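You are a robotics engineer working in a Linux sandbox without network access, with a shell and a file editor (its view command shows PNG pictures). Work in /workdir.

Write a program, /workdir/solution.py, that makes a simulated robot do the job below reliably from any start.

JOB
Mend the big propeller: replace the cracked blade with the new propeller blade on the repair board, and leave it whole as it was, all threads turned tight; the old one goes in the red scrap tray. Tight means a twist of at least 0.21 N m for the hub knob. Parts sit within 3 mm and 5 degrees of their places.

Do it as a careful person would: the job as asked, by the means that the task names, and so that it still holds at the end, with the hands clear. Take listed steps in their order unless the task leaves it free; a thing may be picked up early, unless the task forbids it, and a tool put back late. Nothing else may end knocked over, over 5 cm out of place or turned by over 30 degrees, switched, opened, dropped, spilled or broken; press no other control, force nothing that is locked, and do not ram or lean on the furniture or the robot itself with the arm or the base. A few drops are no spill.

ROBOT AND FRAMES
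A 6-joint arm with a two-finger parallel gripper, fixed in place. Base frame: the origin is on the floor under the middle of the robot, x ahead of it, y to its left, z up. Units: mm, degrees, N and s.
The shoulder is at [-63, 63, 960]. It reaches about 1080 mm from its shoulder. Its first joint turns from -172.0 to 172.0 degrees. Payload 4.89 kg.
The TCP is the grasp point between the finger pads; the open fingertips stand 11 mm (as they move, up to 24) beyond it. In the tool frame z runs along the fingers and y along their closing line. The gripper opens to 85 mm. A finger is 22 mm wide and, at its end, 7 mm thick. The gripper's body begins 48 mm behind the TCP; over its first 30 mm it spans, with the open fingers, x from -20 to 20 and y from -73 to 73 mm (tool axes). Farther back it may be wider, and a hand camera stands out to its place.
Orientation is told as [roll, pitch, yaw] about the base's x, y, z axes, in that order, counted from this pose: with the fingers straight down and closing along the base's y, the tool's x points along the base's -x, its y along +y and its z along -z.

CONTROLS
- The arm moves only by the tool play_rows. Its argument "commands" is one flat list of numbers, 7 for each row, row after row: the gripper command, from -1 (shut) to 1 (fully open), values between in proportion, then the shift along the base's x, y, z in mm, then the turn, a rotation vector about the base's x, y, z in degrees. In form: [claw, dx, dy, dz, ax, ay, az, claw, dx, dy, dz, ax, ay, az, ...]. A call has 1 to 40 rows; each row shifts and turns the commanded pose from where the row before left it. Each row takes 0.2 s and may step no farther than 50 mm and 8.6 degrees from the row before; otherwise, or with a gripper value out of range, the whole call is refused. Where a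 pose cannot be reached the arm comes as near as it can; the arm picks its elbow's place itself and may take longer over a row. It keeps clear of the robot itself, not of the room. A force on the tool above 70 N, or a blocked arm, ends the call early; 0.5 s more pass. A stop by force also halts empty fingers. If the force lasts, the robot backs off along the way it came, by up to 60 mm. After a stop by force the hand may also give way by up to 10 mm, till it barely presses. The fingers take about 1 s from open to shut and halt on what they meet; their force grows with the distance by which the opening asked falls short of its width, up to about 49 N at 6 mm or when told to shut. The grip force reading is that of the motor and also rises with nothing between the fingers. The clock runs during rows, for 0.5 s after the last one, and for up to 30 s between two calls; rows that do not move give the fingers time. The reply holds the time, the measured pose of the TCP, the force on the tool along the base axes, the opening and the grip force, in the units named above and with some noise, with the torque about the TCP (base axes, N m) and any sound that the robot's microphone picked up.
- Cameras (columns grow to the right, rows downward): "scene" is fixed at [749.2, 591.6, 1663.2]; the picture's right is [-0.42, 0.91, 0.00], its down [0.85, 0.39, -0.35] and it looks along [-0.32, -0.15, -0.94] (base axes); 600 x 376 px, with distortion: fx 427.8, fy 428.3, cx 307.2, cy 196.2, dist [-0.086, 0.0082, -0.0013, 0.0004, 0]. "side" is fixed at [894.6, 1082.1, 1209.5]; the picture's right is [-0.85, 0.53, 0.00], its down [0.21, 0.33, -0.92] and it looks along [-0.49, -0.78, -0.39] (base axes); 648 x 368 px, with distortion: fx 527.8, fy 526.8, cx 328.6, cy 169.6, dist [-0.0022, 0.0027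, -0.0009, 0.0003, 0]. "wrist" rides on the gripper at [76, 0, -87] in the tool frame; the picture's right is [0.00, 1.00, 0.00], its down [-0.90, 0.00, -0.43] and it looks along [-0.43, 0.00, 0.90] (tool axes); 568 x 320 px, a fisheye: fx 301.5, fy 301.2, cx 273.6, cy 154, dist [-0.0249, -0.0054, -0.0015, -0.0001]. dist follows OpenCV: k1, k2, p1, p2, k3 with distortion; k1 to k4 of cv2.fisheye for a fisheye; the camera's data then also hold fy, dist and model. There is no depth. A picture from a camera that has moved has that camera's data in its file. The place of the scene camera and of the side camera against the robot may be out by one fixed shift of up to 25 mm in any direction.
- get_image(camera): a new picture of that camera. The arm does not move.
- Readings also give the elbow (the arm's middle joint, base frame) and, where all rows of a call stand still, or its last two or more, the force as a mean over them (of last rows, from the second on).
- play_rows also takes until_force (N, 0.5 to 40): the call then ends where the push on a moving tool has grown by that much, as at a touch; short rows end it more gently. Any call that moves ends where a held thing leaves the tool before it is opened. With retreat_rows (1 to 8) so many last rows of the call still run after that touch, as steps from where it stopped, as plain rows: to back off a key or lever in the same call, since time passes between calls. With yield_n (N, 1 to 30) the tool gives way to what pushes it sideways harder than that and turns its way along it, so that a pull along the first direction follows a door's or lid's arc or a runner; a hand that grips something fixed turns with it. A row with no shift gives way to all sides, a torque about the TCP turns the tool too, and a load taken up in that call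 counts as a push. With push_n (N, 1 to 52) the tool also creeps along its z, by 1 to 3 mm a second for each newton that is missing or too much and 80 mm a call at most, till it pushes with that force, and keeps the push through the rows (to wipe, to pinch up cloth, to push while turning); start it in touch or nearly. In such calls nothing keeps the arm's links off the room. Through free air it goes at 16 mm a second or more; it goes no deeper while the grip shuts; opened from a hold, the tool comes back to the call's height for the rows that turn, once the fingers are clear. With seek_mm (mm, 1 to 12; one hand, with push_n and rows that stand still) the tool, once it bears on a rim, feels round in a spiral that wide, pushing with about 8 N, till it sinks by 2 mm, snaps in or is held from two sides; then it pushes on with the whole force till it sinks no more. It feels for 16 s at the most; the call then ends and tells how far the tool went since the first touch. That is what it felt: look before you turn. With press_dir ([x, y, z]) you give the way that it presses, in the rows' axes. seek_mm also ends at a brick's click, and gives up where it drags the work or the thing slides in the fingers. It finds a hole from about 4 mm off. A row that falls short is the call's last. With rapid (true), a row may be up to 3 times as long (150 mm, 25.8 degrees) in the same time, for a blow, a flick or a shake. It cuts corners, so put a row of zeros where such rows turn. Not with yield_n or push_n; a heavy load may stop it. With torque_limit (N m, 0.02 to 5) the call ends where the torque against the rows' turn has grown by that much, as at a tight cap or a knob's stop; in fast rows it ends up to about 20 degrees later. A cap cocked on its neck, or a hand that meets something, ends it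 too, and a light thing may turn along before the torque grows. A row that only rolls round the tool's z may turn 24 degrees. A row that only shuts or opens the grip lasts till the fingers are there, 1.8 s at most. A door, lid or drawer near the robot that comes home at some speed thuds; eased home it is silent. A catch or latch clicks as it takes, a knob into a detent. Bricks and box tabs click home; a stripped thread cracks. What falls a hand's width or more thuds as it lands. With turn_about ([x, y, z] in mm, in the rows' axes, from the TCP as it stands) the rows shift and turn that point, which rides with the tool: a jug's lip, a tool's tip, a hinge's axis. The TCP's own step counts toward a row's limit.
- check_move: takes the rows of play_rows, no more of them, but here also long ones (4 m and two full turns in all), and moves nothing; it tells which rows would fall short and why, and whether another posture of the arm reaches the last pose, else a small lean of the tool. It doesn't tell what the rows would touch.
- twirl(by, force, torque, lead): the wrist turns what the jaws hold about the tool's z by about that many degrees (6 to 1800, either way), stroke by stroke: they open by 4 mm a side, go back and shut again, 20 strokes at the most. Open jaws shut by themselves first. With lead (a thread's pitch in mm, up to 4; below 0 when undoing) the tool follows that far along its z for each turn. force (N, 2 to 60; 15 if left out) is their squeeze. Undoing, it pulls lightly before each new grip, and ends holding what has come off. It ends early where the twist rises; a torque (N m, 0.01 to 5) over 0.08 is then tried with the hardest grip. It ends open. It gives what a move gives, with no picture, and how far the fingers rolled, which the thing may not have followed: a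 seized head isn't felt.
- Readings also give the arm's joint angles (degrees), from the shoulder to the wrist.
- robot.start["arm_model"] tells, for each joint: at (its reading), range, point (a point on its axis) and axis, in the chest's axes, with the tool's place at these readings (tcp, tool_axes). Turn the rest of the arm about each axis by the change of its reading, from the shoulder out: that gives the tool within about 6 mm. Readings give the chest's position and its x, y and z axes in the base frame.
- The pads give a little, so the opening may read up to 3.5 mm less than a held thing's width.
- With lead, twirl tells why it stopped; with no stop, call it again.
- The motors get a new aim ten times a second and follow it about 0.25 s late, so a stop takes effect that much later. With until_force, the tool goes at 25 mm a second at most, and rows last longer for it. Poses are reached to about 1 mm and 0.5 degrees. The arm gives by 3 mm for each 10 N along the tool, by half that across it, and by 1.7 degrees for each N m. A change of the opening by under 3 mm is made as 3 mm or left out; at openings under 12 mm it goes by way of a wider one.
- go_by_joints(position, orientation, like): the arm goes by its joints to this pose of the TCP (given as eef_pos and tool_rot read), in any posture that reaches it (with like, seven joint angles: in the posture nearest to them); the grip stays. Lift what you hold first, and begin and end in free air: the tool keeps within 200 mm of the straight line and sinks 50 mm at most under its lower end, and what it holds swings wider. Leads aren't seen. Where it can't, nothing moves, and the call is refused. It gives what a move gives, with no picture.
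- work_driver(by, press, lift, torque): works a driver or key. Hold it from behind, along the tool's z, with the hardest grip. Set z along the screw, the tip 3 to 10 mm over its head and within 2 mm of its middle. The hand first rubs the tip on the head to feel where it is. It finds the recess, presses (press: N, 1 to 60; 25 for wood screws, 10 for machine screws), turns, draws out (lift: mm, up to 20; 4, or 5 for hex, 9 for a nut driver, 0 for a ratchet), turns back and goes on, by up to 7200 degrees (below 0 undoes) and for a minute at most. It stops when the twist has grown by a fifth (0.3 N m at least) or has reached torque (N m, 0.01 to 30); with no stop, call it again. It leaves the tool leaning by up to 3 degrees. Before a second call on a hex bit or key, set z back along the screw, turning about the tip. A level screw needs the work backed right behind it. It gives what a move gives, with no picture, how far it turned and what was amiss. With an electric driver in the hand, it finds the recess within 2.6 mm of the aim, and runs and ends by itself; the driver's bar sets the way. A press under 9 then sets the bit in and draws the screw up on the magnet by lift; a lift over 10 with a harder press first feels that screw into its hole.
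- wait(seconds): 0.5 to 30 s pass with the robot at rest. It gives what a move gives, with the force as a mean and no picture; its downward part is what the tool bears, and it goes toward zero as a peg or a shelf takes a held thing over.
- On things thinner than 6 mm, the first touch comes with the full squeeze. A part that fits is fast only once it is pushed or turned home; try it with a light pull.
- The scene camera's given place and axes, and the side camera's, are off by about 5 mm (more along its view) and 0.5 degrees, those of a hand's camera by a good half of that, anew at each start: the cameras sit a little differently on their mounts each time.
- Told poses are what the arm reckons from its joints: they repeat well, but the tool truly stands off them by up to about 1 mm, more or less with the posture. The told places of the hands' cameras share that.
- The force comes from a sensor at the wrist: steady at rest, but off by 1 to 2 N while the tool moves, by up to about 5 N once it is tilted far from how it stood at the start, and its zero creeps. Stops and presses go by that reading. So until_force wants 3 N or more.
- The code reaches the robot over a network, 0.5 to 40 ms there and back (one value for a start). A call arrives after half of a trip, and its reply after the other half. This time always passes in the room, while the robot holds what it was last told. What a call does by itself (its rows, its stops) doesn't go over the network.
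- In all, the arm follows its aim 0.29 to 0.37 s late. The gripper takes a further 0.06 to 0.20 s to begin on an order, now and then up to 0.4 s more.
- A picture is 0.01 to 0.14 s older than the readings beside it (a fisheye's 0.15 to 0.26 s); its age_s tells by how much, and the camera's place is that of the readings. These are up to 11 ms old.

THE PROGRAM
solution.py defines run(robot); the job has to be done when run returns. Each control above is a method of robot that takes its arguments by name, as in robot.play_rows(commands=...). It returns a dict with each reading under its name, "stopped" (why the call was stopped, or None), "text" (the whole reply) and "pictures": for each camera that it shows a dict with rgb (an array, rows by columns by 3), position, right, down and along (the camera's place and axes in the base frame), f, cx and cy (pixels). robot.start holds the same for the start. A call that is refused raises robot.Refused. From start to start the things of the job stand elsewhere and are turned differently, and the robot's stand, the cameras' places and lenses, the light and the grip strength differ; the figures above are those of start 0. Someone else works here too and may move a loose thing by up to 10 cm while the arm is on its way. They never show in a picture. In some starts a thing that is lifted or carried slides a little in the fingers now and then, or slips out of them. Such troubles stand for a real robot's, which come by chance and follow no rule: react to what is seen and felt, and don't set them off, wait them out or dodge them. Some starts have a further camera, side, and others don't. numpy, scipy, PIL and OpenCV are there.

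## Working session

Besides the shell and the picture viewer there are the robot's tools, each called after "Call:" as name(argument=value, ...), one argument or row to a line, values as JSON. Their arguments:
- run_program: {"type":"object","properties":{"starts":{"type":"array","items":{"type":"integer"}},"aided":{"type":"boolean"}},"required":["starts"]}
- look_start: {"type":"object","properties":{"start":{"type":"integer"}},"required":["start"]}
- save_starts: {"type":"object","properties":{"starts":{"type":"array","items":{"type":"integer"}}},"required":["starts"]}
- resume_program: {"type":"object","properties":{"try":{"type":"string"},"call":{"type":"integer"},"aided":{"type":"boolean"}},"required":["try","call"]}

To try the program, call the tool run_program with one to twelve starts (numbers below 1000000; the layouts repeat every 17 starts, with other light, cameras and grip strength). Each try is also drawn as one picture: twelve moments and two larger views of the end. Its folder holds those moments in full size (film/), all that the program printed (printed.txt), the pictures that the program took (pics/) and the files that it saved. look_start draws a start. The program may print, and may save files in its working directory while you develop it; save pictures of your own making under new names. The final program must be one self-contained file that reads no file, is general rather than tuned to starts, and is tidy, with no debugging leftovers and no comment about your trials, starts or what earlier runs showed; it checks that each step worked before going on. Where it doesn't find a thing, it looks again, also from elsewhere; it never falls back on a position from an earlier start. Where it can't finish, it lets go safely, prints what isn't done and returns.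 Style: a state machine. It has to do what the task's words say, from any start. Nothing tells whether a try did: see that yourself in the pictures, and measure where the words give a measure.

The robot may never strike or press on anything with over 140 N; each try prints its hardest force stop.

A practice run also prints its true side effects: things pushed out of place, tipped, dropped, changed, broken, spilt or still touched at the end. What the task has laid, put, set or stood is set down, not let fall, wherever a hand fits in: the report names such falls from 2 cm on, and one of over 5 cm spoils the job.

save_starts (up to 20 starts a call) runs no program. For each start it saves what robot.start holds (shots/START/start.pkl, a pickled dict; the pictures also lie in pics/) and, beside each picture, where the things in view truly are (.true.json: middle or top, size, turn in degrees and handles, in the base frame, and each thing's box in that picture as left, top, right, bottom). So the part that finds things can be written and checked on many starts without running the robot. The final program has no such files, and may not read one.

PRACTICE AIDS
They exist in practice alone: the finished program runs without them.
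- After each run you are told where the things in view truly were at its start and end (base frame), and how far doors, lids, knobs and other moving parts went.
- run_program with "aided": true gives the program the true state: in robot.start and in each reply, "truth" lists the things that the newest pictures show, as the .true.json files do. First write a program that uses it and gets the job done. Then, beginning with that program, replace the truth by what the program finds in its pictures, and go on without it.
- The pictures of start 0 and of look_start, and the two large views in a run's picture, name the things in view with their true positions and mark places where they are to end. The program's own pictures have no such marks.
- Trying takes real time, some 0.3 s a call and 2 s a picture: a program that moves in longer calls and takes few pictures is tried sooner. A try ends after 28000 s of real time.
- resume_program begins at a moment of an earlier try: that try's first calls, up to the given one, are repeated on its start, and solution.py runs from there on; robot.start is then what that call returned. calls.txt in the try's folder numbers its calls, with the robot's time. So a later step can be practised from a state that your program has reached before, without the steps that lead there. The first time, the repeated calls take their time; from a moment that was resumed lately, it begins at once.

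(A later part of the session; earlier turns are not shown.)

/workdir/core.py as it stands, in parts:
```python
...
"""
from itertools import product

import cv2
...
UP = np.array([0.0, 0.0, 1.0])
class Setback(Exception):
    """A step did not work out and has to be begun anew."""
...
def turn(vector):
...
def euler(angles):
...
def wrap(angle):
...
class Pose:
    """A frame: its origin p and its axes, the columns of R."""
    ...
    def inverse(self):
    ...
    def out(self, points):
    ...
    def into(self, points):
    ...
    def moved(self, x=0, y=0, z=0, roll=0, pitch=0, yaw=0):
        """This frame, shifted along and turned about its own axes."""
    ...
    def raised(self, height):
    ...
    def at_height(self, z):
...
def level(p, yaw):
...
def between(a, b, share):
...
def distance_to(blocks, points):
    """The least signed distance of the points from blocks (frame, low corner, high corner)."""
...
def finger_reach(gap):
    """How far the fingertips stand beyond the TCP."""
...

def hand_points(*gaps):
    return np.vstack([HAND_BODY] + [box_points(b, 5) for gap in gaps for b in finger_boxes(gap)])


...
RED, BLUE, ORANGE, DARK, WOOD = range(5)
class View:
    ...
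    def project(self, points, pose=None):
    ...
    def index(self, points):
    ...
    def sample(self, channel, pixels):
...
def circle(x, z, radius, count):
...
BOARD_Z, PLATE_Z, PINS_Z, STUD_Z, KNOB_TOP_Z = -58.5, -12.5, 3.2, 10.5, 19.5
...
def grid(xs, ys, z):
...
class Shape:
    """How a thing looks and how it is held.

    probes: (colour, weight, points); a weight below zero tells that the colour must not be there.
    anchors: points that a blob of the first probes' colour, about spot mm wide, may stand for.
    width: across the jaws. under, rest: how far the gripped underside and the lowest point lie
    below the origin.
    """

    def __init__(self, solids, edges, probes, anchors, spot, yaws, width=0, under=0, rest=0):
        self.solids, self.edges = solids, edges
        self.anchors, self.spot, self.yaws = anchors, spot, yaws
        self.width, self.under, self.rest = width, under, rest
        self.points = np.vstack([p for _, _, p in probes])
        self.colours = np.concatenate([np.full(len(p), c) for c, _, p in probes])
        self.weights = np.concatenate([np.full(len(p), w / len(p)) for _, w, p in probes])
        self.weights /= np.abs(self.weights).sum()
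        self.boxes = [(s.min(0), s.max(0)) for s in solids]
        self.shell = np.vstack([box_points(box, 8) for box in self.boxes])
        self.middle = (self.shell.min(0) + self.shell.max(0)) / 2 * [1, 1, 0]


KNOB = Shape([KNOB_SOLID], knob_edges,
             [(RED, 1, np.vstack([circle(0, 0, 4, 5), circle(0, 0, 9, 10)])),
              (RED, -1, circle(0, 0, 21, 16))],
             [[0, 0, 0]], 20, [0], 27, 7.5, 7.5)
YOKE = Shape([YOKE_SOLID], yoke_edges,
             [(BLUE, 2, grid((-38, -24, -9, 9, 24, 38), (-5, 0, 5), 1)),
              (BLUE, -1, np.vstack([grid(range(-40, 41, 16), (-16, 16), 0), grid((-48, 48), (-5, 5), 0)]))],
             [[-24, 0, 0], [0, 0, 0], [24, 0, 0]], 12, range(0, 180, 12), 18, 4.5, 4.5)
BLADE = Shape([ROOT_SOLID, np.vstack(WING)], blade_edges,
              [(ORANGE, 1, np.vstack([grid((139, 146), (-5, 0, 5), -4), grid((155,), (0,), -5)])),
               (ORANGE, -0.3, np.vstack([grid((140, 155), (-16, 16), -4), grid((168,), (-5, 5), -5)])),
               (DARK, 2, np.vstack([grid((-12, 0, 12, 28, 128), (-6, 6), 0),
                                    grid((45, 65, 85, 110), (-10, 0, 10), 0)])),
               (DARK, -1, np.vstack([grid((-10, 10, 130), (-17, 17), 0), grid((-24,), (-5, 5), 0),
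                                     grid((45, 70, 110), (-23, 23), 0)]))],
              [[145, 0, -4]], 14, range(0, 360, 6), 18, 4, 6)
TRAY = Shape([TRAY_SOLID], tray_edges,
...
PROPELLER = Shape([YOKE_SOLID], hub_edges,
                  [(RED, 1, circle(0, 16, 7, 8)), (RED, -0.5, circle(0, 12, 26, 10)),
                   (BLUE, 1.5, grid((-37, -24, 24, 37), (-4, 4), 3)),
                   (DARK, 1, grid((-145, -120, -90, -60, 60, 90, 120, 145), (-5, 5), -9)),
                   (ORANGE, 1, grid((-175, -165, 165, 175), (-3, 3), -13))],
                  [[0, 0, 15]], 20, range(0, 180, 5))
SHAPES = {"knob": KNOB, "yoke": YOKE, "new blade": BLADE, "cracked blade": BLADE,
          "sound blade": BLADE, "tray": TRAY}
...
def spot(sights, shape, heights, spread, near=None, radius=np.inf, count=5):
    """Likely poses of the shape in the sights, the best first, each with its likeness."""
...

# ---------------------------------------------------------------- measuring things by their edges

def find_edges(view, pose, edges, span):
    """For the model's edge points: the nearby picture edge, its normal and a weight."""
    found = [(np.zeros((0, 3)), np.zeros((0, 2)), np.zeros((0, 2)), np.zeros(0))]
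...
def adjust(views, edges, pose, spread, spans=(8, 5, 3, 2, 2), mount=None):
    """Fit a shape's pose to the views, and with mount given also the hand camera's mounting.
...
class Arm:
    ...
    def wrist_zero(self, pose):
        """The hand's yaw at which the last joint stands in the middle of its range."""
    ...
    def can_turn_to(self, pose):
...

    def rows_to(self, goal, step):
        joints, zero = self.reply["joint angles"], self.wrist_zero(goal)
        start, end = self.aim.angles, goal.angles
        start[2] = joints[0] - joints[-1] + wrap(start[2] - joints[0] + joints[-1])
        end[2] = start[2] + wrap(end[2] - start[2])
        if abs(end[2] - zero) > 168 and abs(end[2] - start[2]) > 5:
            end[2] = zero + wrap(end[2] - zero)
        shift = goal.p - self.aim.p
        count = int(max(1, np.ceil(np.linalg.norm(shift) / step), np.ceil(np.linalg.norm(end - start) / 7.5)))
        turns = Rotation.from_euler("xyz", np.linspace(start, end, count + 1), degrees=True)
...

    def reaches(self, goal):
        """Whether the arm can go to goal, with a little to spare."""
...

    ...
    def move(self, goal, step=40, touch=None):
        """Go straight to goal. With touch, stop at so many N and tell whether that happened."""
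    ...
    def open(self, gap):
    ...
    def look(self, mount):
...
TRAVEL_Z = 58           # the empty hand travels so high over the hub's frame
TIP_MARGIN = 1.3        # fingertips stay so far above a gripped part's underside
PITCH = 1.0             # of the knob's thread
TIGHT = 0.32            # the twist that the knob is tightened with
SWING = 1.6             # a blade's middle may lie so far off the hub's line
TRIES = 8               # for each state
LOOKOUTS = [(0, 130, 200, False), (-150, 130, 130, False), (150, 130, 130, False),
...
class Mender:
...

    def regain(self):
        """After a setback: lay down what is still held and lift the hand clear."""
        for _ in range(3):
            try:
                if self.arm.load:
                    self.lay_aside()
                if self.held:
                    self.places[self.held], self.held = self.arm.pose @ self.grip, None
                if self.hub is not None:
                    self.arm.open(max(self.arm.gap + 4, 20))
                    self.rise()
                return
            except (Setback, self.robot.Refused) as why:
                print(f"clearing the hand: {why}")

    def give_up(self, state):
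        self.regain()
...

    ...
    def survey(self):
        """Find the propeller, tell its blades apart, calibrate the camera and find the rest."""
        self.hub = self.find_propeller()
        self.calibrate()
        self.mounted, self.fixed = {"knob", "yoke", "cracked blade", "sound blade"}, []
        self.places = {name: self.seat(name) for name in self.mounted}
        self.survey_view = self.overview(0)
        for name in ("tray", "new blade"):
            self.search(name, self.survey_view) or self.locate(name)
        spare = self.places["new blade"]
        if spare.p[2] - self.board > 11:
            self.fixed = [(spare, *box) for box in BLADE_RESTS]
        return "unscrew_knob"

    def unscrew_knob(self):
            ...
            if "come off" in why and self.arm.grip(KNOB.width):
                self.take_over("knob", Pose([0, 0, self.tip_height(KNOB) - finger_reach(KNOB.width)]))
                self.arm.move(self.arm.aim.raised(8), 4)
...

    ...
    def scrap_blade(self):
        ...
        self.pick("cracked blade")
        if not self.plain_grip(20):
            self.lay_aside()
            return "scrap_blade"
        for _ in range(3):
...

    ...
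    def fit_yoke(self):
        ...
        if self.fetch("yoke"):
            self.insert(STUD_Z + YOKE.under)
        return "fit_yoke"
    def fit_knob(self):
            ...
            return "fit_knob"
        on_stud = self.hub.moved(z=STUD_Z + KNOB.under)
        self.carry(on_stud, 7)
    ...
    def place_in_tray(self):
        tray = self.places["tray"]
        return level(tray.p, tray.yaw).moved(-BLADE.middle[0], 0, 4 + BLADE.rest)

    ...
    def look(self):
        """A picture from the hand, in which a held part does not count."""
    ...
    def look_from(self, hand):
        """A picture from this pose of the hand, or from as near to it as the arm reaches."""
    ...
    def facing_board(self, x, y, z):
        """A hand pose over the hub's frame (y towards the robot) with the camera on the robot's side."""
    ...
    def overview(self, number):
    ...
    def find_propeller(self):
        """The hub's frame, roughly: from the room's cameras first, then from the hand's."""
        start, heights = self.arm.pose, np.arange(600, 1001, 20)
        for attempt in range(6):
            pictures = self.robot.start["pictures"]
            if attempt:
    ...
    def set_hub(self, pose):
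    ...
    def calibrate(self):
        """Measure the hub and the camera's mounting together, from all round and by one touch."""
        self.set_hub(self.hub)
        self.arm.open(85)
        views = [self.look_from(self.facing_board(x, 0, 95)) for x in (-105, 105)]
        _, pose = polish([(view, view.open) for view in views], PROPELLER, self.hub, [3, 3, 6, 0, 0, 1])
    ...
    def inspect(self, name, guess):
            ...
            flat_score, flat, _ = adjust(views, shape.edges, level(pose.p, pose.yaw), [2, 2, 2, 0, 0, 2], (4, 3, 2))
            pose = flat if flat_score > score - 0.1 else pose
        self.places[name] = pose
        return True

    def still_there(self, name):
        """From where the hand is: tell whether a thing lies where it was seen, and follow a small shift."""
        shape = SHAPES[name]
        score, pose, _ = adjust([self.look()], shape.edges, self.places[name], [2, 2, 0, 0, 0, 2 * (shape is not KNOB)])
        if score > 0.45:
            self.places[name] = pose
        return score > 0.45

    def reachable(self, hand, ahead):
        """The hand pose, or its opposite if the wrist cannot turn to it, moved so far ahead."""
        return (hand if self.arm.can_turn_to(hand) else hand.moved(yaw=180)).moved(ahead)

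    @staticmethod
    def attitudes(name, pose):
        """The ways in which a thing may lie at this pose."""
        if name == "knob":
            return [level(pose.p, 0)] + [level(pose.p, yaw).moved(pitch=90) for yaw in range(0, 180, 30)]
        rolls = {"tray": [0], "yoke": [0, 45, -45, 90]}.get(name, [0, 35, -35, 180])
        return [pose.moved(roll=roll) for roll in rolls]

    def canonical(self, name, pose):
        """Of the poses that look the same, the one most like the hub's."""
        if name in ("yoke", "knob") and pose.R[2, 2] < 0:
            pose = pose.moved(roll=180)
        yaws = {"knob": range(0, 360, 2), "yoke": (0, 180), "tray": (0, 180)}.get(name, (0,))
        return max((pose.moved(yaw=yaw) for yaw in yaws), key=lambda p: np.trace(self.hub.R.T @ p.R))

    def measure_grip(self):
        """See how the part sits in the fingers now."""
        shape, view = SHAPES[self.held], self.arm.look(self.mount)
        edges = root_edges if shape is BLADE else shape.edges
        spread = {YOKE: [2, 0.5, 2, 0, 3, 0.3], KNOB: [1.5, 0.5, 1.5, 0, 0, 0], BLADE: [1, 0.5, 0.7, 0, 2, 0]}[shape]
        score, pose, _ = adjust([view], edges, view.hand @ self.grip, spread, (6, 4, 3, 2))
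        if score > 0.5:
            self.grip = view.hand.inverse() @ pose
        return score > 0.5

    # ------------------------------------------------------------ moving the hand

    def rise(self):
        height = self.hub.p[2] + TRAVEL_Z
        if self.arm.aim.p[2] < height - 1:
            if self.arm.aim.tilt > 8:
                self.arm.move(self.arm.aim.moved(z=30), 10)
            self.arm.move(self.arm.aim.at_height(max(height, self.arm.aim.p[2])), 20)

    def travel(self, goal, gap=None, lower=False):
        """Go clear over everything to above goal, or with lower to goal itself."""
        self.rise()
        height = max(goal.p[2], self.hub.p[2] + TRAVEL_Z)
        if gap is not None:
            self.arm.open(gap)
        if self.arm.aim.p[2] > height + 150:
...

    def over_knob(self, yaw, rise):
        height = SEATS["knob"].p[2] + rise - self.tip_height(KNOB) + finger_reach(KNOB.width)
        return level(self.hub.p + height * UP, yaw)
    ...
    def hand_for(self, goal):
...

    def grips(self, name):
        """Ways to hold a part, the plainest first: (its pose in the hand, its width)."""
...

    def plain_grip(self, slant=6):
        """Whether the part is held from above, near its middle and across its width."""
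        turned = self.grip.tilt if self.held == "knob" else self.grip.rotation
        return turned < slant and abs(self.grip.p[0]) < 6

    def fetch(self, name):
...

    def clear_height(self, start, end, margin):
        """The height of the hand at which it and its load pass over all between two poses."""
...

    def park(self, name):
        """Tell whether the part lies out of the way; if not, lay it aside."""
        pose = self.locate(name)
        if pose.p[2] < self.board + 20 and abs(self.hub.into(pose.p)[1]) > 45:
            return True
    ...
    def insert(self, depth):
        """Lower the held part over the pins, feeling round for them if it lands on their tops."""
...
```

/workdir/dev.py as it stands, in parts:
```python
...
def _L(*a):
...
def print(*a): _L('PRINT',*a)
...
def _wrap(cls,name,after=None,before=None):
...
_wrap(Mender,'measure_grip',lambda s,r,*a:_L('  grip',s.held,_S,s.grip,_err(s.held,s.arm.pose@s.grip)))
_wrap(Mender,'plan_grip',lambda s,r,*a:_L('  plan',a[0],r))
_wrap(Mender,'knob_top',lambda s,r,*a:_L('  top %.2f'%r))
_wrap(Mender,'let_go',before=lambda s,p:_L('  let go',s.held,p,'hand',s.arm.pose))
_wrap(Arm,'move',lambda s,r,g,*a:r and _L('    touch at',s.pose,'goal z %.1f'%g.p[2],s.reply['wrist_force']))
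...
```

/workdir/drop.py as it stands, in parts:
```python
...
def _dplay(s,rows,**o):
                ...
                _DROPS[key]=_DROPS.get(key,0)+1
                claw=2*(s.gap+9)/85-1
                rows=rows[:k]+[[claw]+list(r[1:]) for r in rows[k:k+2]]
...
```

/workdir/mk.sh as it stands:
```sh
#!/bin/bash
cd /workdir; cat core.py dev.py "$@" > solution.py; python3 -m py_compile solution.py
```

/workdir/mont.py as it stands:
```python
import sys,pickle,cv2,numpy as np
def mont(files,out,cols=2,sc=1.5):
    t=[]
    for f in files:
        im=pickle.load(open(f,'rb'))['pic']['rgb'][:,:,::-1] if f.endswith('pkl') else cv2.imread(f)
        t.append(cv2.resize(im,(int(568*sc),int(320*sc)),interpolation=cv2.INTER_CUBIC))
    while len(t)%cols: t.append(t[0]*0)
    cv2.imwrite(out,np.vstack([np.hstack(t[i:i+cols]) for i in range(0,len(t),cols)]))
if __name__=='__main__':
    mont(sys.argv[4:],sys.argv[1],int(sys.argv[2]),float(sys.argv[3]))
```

```bash
cd /workdir && head -12 runs/016_start16/log.txt | cut -c1-130 | tail -8; grep -A22 "#421 DROP" runs/016_start13/log.txt | cut -c1-150;  ls runs/016_start13/i4[2-6]*.pkl runs/016_start21/i3[67]*.pkl runs/016_start14/i16*.pkl runs/016_start15/i15*.pkl | cut -c10-| tr '\n' ' '
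```

```text
  13.9 #14 PRINT survey: the cracked blade cannot be told from the sound one
  15.3 #15 == survey
  15.3 #15   spot [(1.0, [659.2 488.4 806.6|0.0 0.0 135.3]), (1.0, [655.6 487.1 824.5|0.0 0.0 135.2])]
  15.3 #15   spot [(0.51, [642.9 502.1 808.8|0.0 0.0 134.6]), (0.5, [673.6 479.1 827.1|0.0 0.0 135.4])]
  19.7 #20   spot [(0.81, [670.3 498.4 812.9|0.0 0.0 134.5]), (0.78, [721.0 545.2 730.6|0.0 0.0 136.5])]
  27.2 #29   marks 0.093
  27.2 #29   mount [0.98] [-0.09 -0.04 -0.95  0.08  0.02  0.21] [673.3 499.3 814.0|0.0 0.0 -45.0]
  41.9 #45   mount [0.96] [ 3.23 -3.31 -3.74  0.05  0.02  0.18] [668.1 498.8 815.3|0.0 0.0 -45.1]
 629.0 #421 DROP knob at [ 0. -1. 28.]
 629.0 #421 PRINT fit_knob: dropped
 631.1 #423 == fit_knob
 639.2 #431   inspect knob False 0.12 0.06 None [668.6 497.6 848.7|-0.1 0.0 -44.9]
 645.4 #436   spot [(1.0, [556.2 470.1 756.4|-0.6 14.7 -5.5]), (0.99, [553.3 459.5 787.2|-0.1 15.8 -1.1])]
 652.0 #444   inspect knob True 0.78 0.07 [553.3 461.6 774.8|-88.4 -2.0 -43.4] err [ 1.1 -0.6 -0.2] yaw -42 tilt 90
 654.5 #448   hub True [0.94] [669.2 498.0 820.7|0.0 0.0 -45.0]
 654.5 #448 PRINT fit_knob: there is no room for the fingers round the knob
 656.4 #449 == fit_knob
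 664.5 #457   inspect knob True 0.91 0.07 [553.5 461.5 774.8|-88.4 -2.3 -43.0] err [ 1.3 -0.7 -0.3] yaw -42 tilt 90
 667.2 #461   hub True [0.96] [669.2 498.3 820.7|0.0 0.0 -45.0]
 667.2 #461 PRINT fit_knob: there is no room for the fingers round the knob
 669.1 #462 == fit_knob
 677.2 #470   inspect knob True 0.86 0.08 [553.4 461.5 774.9|-88.1 -2.1 -42.9] err [ 1.2 -0.7 -0.1] yaw -42 tilt 90
 679.8 #474   hub True [0.95] [669.3 498.1 820.7|0.0 0.0 -45.0]
 679.8 #474 PRINT fit_knob: there is no room for the fingers round the knob
 681.7 #475 == fit_knob
 690.0 #483   inspect knob True 0.89 0.08 [553.3 461.5 775.2|-87.6 -3.8 -41.7] err [ 1.1 -0.7  0.2] yaw -42 tilt 90
 692.6 #487   hub True [0.92] [669.0 497.8 820.7|0.0 0.0 -45.0]
 692.6 #488   plan knob ([0.0 0.0 -34.8|-54.1 -12.2 81.3], 27, 32)
 700.6 #493   there knob True [0.91] [552.8 461.9 775.8|-87.6 -3.8 -41.7] err [ 0.6 -0.3  0.8] yaw -42 tilt 90
 705.5 #496 PRINT fit_knob: the fingers did not close on the knob
 710.2 #499 == fit_knob
start13/i427.pkl start13/i431.pkl start13/i436.pkl start13/i440.pkl start13/i444.pkl start13/i448.pkl start13/i453.pkl start13/i457.pkl start13/i461.pkl start13/i466.pkl start14/i165.pkl start14/i169.pkl start15/i154.pkl start15/i158.pkl start21/i360.pkl start21/i366.pkl start21/i375.pkl start21/i379.pkl 
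```

```bash
cd /workdir && head -4 runs/016_start16/log.txt | cut -c1-130;  python3 mont.py v/a.png 3 0.8 runs/016_start13/i440.pkl runs/016_start13/i444.pkl runs/016_start13/i493.pkl runs/016_start14/i165.pkl runs/016_start14/i169.pkl runs/016_start21/i375.pkl runs/016_start15/i154.pkl runs/016_start16/i004.pkl runs/016_start16/i010.pkl || ls runs/016_start16/i0[01]*
```

```text
   0.0 #0 == survey
   0.0 #0   spot [(1.0, [659.2 488.4 806.6|0.0 0.0 135.3]), (1.0, [655.6 487.1 824.5|0.0 0.0 135.2])]
   0.0 #0   spot [(0.51, [642.9 502.1 808.8|0.0 0.0 134.6]), (0.5, [673.6 479.1 827.1|0.0 0.0 135.4])]
   5.1 #4   spot [(0.8, [721.3 546.0 732.7|0.0 0.0 136.5]), (0.78, [709.7 533.7 750.9|0.0 0.0 135.5])]
```

View /workdir/v/a.png

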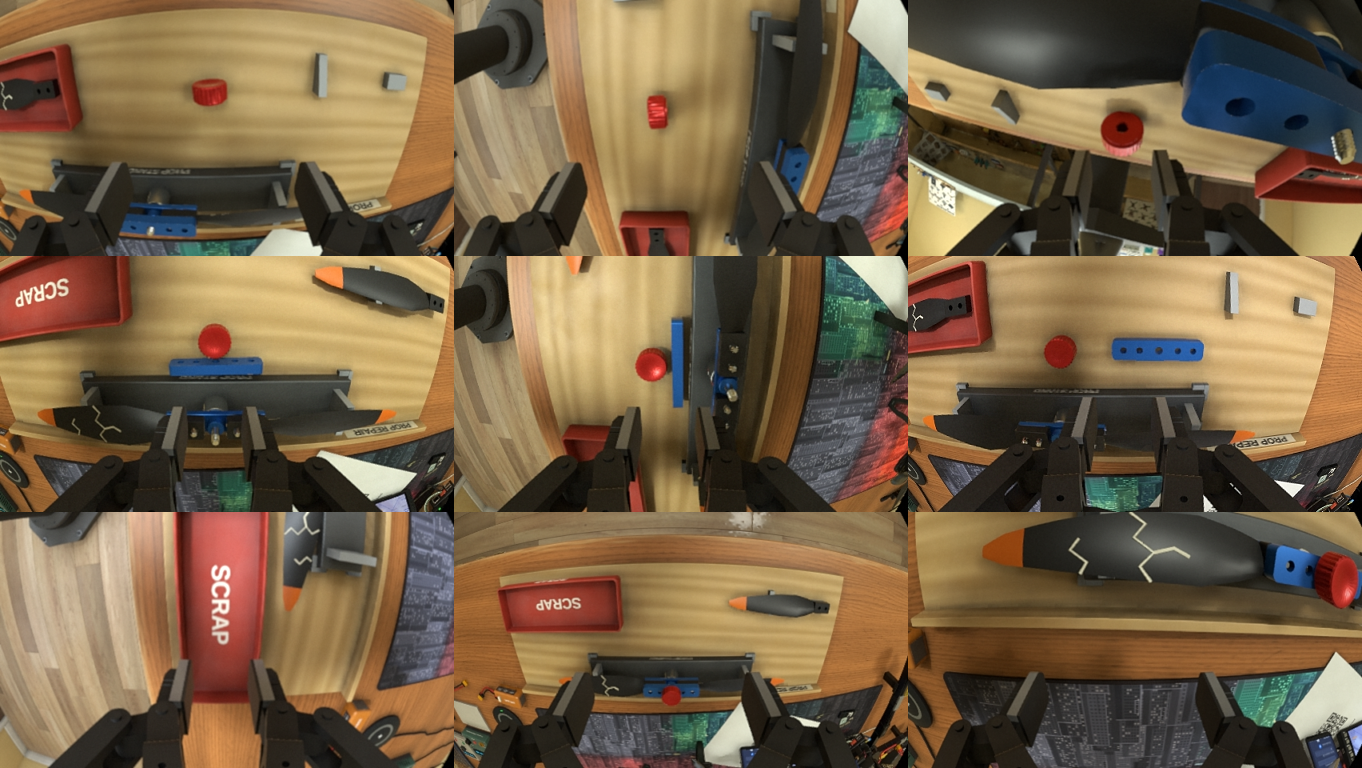

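```bash
cd /workdir && cp core.py core_v2.py
python3 - <<'EOF'
s=open('core.py').read()
def rep(a,b,n=1):
    global s
    assert s.count(a)==n,(s.count(a),a)
    s=s.replace(a,b)
def cut(a,b,new):
    global s
    i=s.index(a); j=s.index(b,i); s=s[:i]+new+s[j:]
# ---- shapes
rep('''    width: across the jaws. under, rest: how far the gripped underside and the lowest point lie
    below the origin.
    """

    def __init__(self, solids, edges, probes, anchors, spot, yaws, width=0, under=0, rest=0):
''','''    half: half the size of the block round the origin that the fingers take, and depth: how far
    their tips go past its middle.
    """

    def __init__(self, solids, edges, probes, anchors, spot, yaws, half=(0, 0, 0), depth=0):
''')
rep('''        self.width, self.under, self.rest = width, under, rest
''','''        self.half, self.width, self.depth = np.array(half), 2 * half[1], depth
''')
rep("20, [0], 27, 7.5, 7.5)","20, [0], (13.5, 13.5, 7.5), 5.5)")
rep("range(0, 180, 12), 18, 4.5, 4.5)","range(0, 180, 12), (41, 9, 4.5), 3.2)")
rep("range(0, 360, 6), 18, 4, 6)","range(0, 360, 6), (16, 9, 4), 2.7)")
rep('''

# ---------------------------------------------------------------- measuring things by their edges
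''','''

def shows_hole(view, pose):
    """Whether that face of the knob which looks towards the camera has the threaded hole."""
    z = 7.5 * np.sign(pose.into(view.pose.p)[2])
    middle, ring = (view.sample("either", view.project(pose.out(points))[None])
                    for points in (grid(range(-2, 3), range(-2, 3), z), circle(0, z, 8, 16)))
    return middle.min() < 0.55 * np.median(ring)


# ---------------------------------------------------------------- measuring things by their edges
''')
# ---- arm
cut('    def rows_to(self, goal, step):','    def reaches(self, goal):','''    def path(self, goal, step, swing=7.5):
        """Poses from the commanded one to goal, turning the way that the last joint allows."""
        joints, zero = self.reply["joint angles"], self.wrist_zero(goal)
        start, end = self.aim.angles, goal.angles
        start[2] = joints[0] - joints[-1] + wrap(start[2] - joints[0] + joints[-1])
        end[2] = start[2] + wrap(end[2] - start[2])
        if abs(end[2] - zero) > 168 and abs(end[2] - start[2]) > 5:
            end[2] = zero + wrap(end[2] - zero)
        count = 1 + int(np.ceil(max(1, np.linalg.norm(goal.p - self.aim.p) / step, np.abs(end - start).sum() / swing)))
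        return [Pose(p, euler(angles))
                for p, angles in zip(np.linspace(self.aim.p, goal.p, count), np.linspace(start, end, count))]

    def rows_to(self, goal, step):
        poses = self.path(goal, step)
        return [[self.claw, *(b.p - a.p), *Rotation.from_matrix(b.R @ a.R.T).as_rotvec(degrees=True)]
                for a, b in zip(poses, poses[1:])]

''')
rep('''TIP_MARGIN = 1.3        # fingertips stay so far above a gripped part's underside
''','''LEAN = ([-42, -28], [42, 52])   # the least and the most roll and pitch of the hand near the board
PARKING = {KNOB: 140, YOKE: 100, BLADE: 65}   # how far before the hub's line things are laid aside
''')
rep("TRIES = 8               # for each state","TRIES = 14              # for each state")
# ---- regain
cut('    def regain(self):','    def give_up(','''    def regain(self):
        """After a setback: lay down what is still held and lift the hand clear."""
        for lay_down in (self.lay_aside, self.lay_aside, self.lower_here, None):
            try:
                if self.arm.load and lay_down:
                    lay_down()
                if self.held:
                    self.places[self.held], self.held = self.arm.pose @ self.grip, None
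                if self.hub is not None:
                    self.arm.open(max(self.arm.gap + 4, 20))
                    self.rise()
                return
            except (Setback, self.robot.Refused) as why:
                print(f"clearing the hand: {why}")

''')
rep('''Pose([0, 0, self.tip_height(KNOB) - finger_reach(KNOB.width)]))''','''Pose([0, 0, KNOB.depth - finger_reach(KNOB.width)]))''')
rep('''        if not self.plain_grip(20):
            self.lay_aside()
''','''        if self.grip.R[2, 2] < 0:
            self.grip = self.grip.moved(roll=180)
        if not self.plain_grip(20):
            self.lay_aside()
''')
rep("STUD_Z + YOKE.under","STUD_Z + YOKE.half[2]")
rep("STUD_Z + KNOB.under","STUD_Z + KNOB.half[2]")
rep("0, 4 + BLADE.rest)","0, 10)")
cut('''    @staticmethod
    def tip_height''','    def over_knob','')
rep("rise - self.tip_height(KNOB) + finger_reach","rise - KNOB.depth + finger_reach")
# ---- finding the propeller
rep('''                view = self.overview(0)
                seen = spot([(view, view.open)], PROPELLER, rough.p[2] + np.arange(-60, 91, 10),
                            [3, 3, 5, 0, 0, 1.5], rough.p, 130, 2)
                if seen and seen[0][0] > 0.6:
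                    return seen[0][1]
''','''                views = [self.look_from(self.facing_board(x, 40, 200)) for x in (-70, 70)]
                seen = spot([(view, view.open) for view in views], PROPELLER, rough.p[2] + np.arange(-90, 91, 6),
                            [3, 3, 5, 0, 0, 1.5], rough.p, 130, 2)
                if seen and seen[0][0] > 0.7:
                    return seen[0][1]
''')
rep('''        start, heights = self.arm.pose, np.arange(600, 1001, 20)
''','''        start, heights = self.arm.pose, np.arange(600, 1001, 20)
        self.arm.open(85)
''')
rep('''        self.set_hub(self.hub)
        self.arm.open(85)
''','')
rep('''        self.hub = self.find_propeller()
''','''        self.set_hub(self.find_propeller())
''')
# ---- inspect
rep('''            pose = flat if flat_score > score - 0.1 else pose
        self.places[name] = pose
        return True
''','''            pose = flat if flat_score > score - 0.1 else pose
        self.places[name] = self.knob_way_up(pose, views[0]) if name == "knob" else pose
        return True

    def knob_way_up(self, pose, view):
        """The knob's pose with z towards its top, told by the hole in its underside."""
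        if pose.tilt > 55:
            axis = level(pose.p, pose.moved(pitch=90).yaw).at_height(self.hub.p[2] + TRAVEL_Z)
            hand = max((axis.moved(yaw=yaw).moved(-70) for yaw in (0, 180)),
                       key=lambda hand: self.hub.into(hand.p)[1] * self.front + 300 * self.arm.can_turn_to(hand))
            self.arm.open(70)
            view = self.look_from(hand)
            pose = adjust([view], knob_edges, pose, [2, 2, 1, 0, 0, 0])[1]
        return pose.moved(roll=180) if shows_hole(view, pose) == (pose.into(view.pose.p)[2] > 0) else pose
''')
rep('''            return [level(pose.p, 0)] + [level(pose.p, yaw).moved(pitch=90) for yaw in range(0, 180, 30)]
''','''            slants = [(0, 0), *product(range(0, 180, 30), [90]), *product(range(0, 360, 90), [35])]
            return [level(pose.p, yaw).moved(pitch=pitch) for yaw, pitch in slants]
''')
cut('    def canonical(self, name, pose):','    def measure_grip(self):','''    def canonical(self, name, pose):
        """Of the poses that look the same, the one most like the hub's.

        A yoke on its side is taken to have rolled away from the stand. A slanted knob has its y level.
        """
        away = self.hub.R[:, 1] * np.sign(self.hub.into(pose.p)[1])
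        if name in ("yoke", "knob") and pose.R[:, 2] @ (UP + 0.5 * away) < 0:
            pose = pose.moved(roll=180)
        if name == "knob" and pose.tilt > 12:
            return pose.moved(yaw=np.degrees(np.arctan2(pose.R[2, 1], pose.R[2, 0])))
        yaws = {"knob": range(0, 360, 2), "yoke": (0, 180), "tray": (0, 180)}.get(name, (0,))
        return max((pose.moved(yaw=yaw) for yaw in yaws), key=lambda p: p.R[:, 0] @ self.hub.R[:, 0])

''')
cut('''        """See how the part sits in the fingers now."""''','        edges = root_edges','''        """See how a part that is held the plain way sits in the fingers now."""
        if not self.plain_grip(20):
            return
        shape, view = SHAPES[self.held], self.arm.look(self.mount)
''')
rep('''            self.grip = view.hand.inverse() @ pose
        return score > 0.5
''','''            self.grip = view.hand.inverse() @ pose
''')
# ---- moving
cut('    def rise(self):','    def over_knob','''    def above(self, hand):
        """The hand drawn back along its fingers to the height for travelling."""
        return hand.moved(z=max(self.hub.p[2] + TRAVEL_Z - hand.p[2], 0) / hand.R[2, 2])

    def rise(self):
        if self.arm.aim.p[2] < self.hub.p[2] + TRAVEL_Z - 1:
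            self.arm.move(self.above(self.arm.aim), 20)

    def travel(self, goal, gap=None):
        """Go clear over everything to above goal, with the fingers opened to gap."""
        self.rise()
        if gap is not None:
            self.arm.open(gap)
        goal = self.above(goal)
        if self.arm.aim.p[2] > goal.p[2] + 150:
            self.arm.move(goal.raised(100))
        self.arm.move(goal, 20 if self.held else 40)

    def has_room(self, hand, points, blocks, room):
        """Whether points of the hand keep room from the blocks on its way down, and the arm gets there."""
        (roll, pitch, _), top = hand.angles, self.above(hand)
        if not (np.clip([roll, pitch], *np.add(LEAN, [[-3], [3]])) == [roll, pitch]).all():
            return False
        return (self.arm.can_turn_to(hand)
                and all(distance_to(blocks, between(hand, top, share).out(points)) > room
                        for share in (0, 0.08, 0.16, 0.25, 0.35, 0.5, 0.7))
                and self.arm.reaches(top))

''')
cut('    def grips(self, name):','    def plain_grip(','''    @staticmethod
    def righting(grip):
        """The hand's lean that brings a part held so as near to upright as it can come."""
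        axis = np.cross(grip.R[:, 2], UP)[:2]
        roll, pitch = np.clip(grip.tilt * axis / (np.linalg.norm(axis) + 1e-9), *LEAN)
        return Pose([0, 0, 0], turn([roll, pitch, 0]))

    def grips(self, name):
        """Ways to take a part where it lies, the best first: (its pose in the hand, its width)."""
        shape, pose, ways = SHAPES[name], self.places[name], []
        if name == "cracked blade" and pose.R[2, 2] < 0:
            pose = pose.moved(roll=180)
        quarter = max(turn([[0, 0, 0], [180, 0, 0], [90, 0, 0], [-90, 0, 0], [0, 90, 0], [0, -90, 0]]),
                      key=lambda R: (pose.R @ R)[2, 2])
        lying, half = pose @ Pose([0, 0, 0], quarter), np.round(np.abs(quarter.T @ shape.half), 1)
        spins = range(-180, 180, 15 if half[0] == half[1] else 180 if shape is BLADE else 90)
        for spin, shift, pitch, lift in product(spins, (0, 8, -8, 18, -18, 30, -30), (0, 14, -14, 28, -28, 42), (0, 2)):
            length, width = 2 * (half[1::-1] if spin % 180 else half[:2])
            if abs(shift) > max(length / 2 - 8, 0):
                continue
            slant = np.radians(abs(pitch))
            depth = min(shape.depth, (half[2] - 1.3 - 11 * np.sin(slant)) / np.cos(slant)) - lift
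            hand = lying.moved(yaw=spin).moved(shift, pitch=pitch).moved(z=finger_reach(width) - depth)
            grip = hand.inverse() @ pose
            cost = (abs(spin) / 30 + abs(shift) / 3 + abs(pitch) / 2 + 3 * lift + 40 * (width > 70)
                    + max((self.righting(grip) @ grip).tilt, 45))
            ways.append((cost, hand.inverse() @ self.places[name], width))
        return [way[1:] for way in sorted(ways, key=lambda way: way[0])]

    def plan_grip(self, name):
        """A grip for which the hand has room: (the part's pose in the hand, width, opening), or None."""
        pose, blocks, grips = self.places[name], self.blocks(but=name), self.grips(name)
        floor = min(self.board, pose.out(np.vstack(SHAPES[name].solids))[:, 2].min())
        for (grip, width), slack in product(grips, (16, 8)):
            hand, gap = pose @ grip.inverse(), min(width + slack, 85)
            points = hand_points(width + 1, gap)
            if hand.out(points)[:, 2].min() > floor + 0.3 and self.has_room(hand, points, blocks, 0.6):
                return grip, width, gap
        return None

    def pull_clear(self, name):
        """Set the shut fingers on a part and draw it away from the stand."""
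        shape, pose, points = SHAPES[name], self.places[name], hand_points(0)
        away = self.hub.R[:, 1] * (-self.front if self.hub.into(pose.p)[1] * self.front < -8 else self.front)
        for lean, x, yaw in product((0, 15, 28, 40), (50, 0, 100) if shape is BLADE else (0,), (-90 * self.front, 0, 180)):
            hand = Pose([0, 0, 0], turn(lean * np.cross(UP, away)) @ self.hub.moved(yaw=yaw).R)
            tips = hand.out(points)
            top = pose.out([x, 0, 0]) + UP * np.abs(pose.R[2]) @ (shape.half * [0, 1, 1]) * UP
            hand.p = top - tips[tips[:, 2] < tips[:, 2].min() + 0.5].mean(0)
            if self.has_room(hand, points, self.blocks(but=name), 0.5):
                self.travel(hand, 0)
                self.arm.move(hand.moved(z=12), 10)
                if self.arm.move(hand.moved(z=-8), 2, touch=5):
                    self.arm.move(Pose(self.arm.aim.p + 30 * away, hand.R), 3, touch=20)
                self.arm.move(self.arm.aim.moved(z=8), 4)
                return

    def pick(self, name):
        """Grip a part where it was seen and lift it free."""
        plan = self.plan_grip(name)
        if plan is None:
            self.pull_clear(name)
            raise Setback(f"there was no room for the fingers round the {name}")
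        grip, width, gap = plan
        hand = self.places[name] @ grip.inverse()
        self.travel(hand, gap)
        self.arm.move(hand.moved(z=25), 20)
        if name in self.mounted:
            self.mounted.remove(name)
        elif self.still_there(name):
            hand = self.places[name] @ grip.inverse()
            self.arm.move(hand.moved(z=14), 10)
        else:
            raise Setback(f"the {name} is no longer where it was")
        if self.arm.move(hand, 3, touch=6) and np.linalg.norm(self.arm.pose.p - hand.p) > 2.5:
            raise Setback(f"the fingers did not get round the {name}")
        if not self.arm.grip(width):
            raise Setback(f"the fingers did not close on the {name}")
        if name == "knob" and grip.tilt < 45:
            grip = grip.moved(yaw=-grip.yaw)
        self.take_over(name, Pose(self.arm.pose.into(self.places[name].p) * [1, 0, 1], grip.R))
        if self.arm.move(self.arm.aim.moved(z=18 if hand.tilt < 10 else 35), 4, touch=15):
            self.arm.open(gap)
            raise Setback(f"the {name} is caught")
        self.measure_grip()

    def take_over(self, name, grip):
        self.held, self.grip = name, grip
        self.places.pop(name, None)
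        self.mounted.discard(name)

''')
rep('''        turned = self.grip.tilt if self.held == "knob" else self.grip.rotation
        return turned < slant and abs(self.grip.p[0]) < 6
''','''        return self.grip.rotation < slant and abs(self.grip.p[0]) < 6
''')
cut('    def clear_height(','    def park(self, name):','''    def clear_height(self, goal, margin):
        """The height of the hand at which it and its load pass over all on the way to goal."""
        load = np.vstack([self.grip.out(SHAPES[self.held].shell), hand_points(self.arm.load)])
        points = np.vstack([pose.at_height(0).out(load) for pose in self.arm.path(goal, 8, 4)])
        height = self.board - points[:, 2].min()
        for frame, low, high in self.blocks():
            corners = frame.out(list(product(*zip(low, high))))
            flat = level(frame.p, frame.yaw)
            outer, local = flat.into(corners)[:, :2], flat.into(points)[:, :2]
            over = ((local > outer.min(0) - 5) & (local < outer.max(0) + 5)).all(1)
            if over.any():
                height = max(height, corners[:, 2].max() - points[over, 2].min())
        return height + margin

    def carry(self, goal, above=12):
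        """Bring the held part to above goal, no higher than needed. The stand is left or met squarely."""
        end = self.hand_for(goal)
        legs = [end]
        for near, far in ((self.arm.aim, end), (end, self.arm.aim)):
            x, y, _ = self.hub.into(near.p)
            if abs(y) < 35 <= abs(self.hub.into(far.p)[1]):
                legs.insert(0, Pose(self.hub.out([x, 65 * self.front, 0]), near.R))
        for leg in legs:
            height = self.clear_height(leg, 16 if SHAPES[self.held] is BLADE else 10)
            if leg is end:
                height = max(height, end.p[2] + above)
            if abs(height - self.arm.aim.p[2]) > 2:
                self.arm.move(self.arm.aim.at_height(height), 15)
            self.arm.move(leg.at_height(height), 25)

    def set_down(self, goal):
        """Lower the part to goal and let go once it rests there. Tells whether it did."""
        self.measure_grip()
        hand = self.hand_for(goal)
        touched = self.arm.move(hand.raised(-16), 3, touch=4)
        if touched and self.arm.pose.p[2] > hand.p[2] + 9:
            self.arm.move(self.arm.aim.raised(15), 5)
            return False
        if abs(hand.angles[0]) > 15:
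            self.arm.move(self.arm.aim.raised(4))
        self.let_go(self.arm.pose @ self.grip)
        return True

    def lower_here(self):
        self.arm.move(self.arm.aim.at_height(self.board), 3, touch=4)
        self.let_go(self.arm.pose @ self.grip)

    def let_go(self, place):
        self.places[self.held], self.held = place, None
        self.arm.open(self.arm.gap + 10)
        self.rise()

    def free_spot(self):
        """A pose for the held part on bare board, as upright as the hand can make it, with room round it."""
        shape, blocks, view = SHAPES[self.held], self.blocks(), self.survey_view
        lean, spots = self.righting(self.grip), []
        wanted = [0, PARKING[shape] if lean.tilt < 10 else 95]
        patch = grid(np.arange(-24, 25, 8), np.arange(-24, 25, 8), 0)
        patch = np.vstack([patch + [x, 0, 0] for x in np.arange(shape.shell[:, 0].min() + 13, shape.shell[:, 0].max(), 28)])
        for rank, yaw in enumerate((-(lean @ self.grip).yaw, 0, 180, -90 * self.front)):
            part = self.hub.moved(yaw=yaw) @ lean @ self.grip
            part.p = -part.R @ shape.middle * [1, 1, 0]
            lowest = part.out(np.vstack(shape.solids))[:, 2].min()
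            for x, y in product(range(-255, 256, 15), range(55, 146, 5)):
                pose = Pose(part.p + self.hub.out([x, y * self.front, BOARD_Z - lowest]), part.R)
                points = level(pose.p, pose.yaw).at_height(self.board).out(patch)
                bare = np.mean(view.colours[(*view.index(points), WOOD)] > 0.5)
                room = min(distance_to(blocks, points + 4 * UP), 8)
                spots.append((np.hypot(*np.subtract(wanted, [x, y])) + 60 * rank - 25 * room - 600 * bare, pose))
        fingers = hand_points(self.arm.load + 1, self.arm.load + 10)
        for _, pose in sorted(spots, key=lambda spot: spot[0])[:600]:
            if self.has_room(self.hand_for(pose), fingers, blocks, 3):
                return pose
        raise Setback("there is no free place on the board")

    def lay_aside(self):
        for _ in range(3):
            goal = self.free_spot()
            self.carry(goal)
            if self.set_down(goal):
                return
            self.fixed.append((level(goal.p, self.hub.yaw).at_height(self.board), [-30, -30, 0], [30, 30, 25]))
        raise Setback("there is no free place on the board")

''')
rep('''        if pose.p[2] < self.board + 20 and abs(self.hub.into(pose.p)[1]) > 45:''','''        if pose.p[2] < self.board + 10 and pose.tilt < 10 and abs(self.hub.into(pose.p)[1]) > 50:''')
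rep("top = pose.out([x, 0, 0]) + UP * np.abs(pose.R[2]) @ (shape.half * [0, 1, 1]) * UP","top = pose.out([x, 0, 0]) + (np.abs(pose.R[2, 1:]) @ shape.half[1:]) * UP")
rep('''def hand_points(*gaps):''','''@lru_cache
def hand_points(*gaps):''')
rep("from itertools import product\n","from functools import lru_cache\nfrom itertools import product\n")
open('core.py','w').write(s)
d=open('dev.py').read()
d=d.replace("_wrap(Mender,'plan_grip',lambda s,r,*a:_L('  plan',a[0],r))","_wrap(Mender,'plan_grip',lambda s,r,*a:_L('  plan',a[0],r))\n_wrap(Mender,'pull_clear',lambda s,r,*a:_L('  pulled',a[0],s.arm.pose))\n_wrap(Mender,'free_spot',lambda s,r,*a:_L('  free',s.hub.inverse()@r,'hand',s.hub.inverse()@s.hand_for(r)))")
open('dev.py','w').write(d)
d=open('drop.py').read()
d=d.replace("claw=2*(s.gap+9)/85-1","claw=min(1,2*(s.gap+9)/85-1)")
open('drop.py','w').write(d)
EOF
grep -n "lower=\|\.rest\b\|\.under\b\|tip_height\|lift_way\|squared" core.py; ./mk.sh drop.py; python3 -m pyflakes core.py 2>/dev/null
```

```text
(no output)
```

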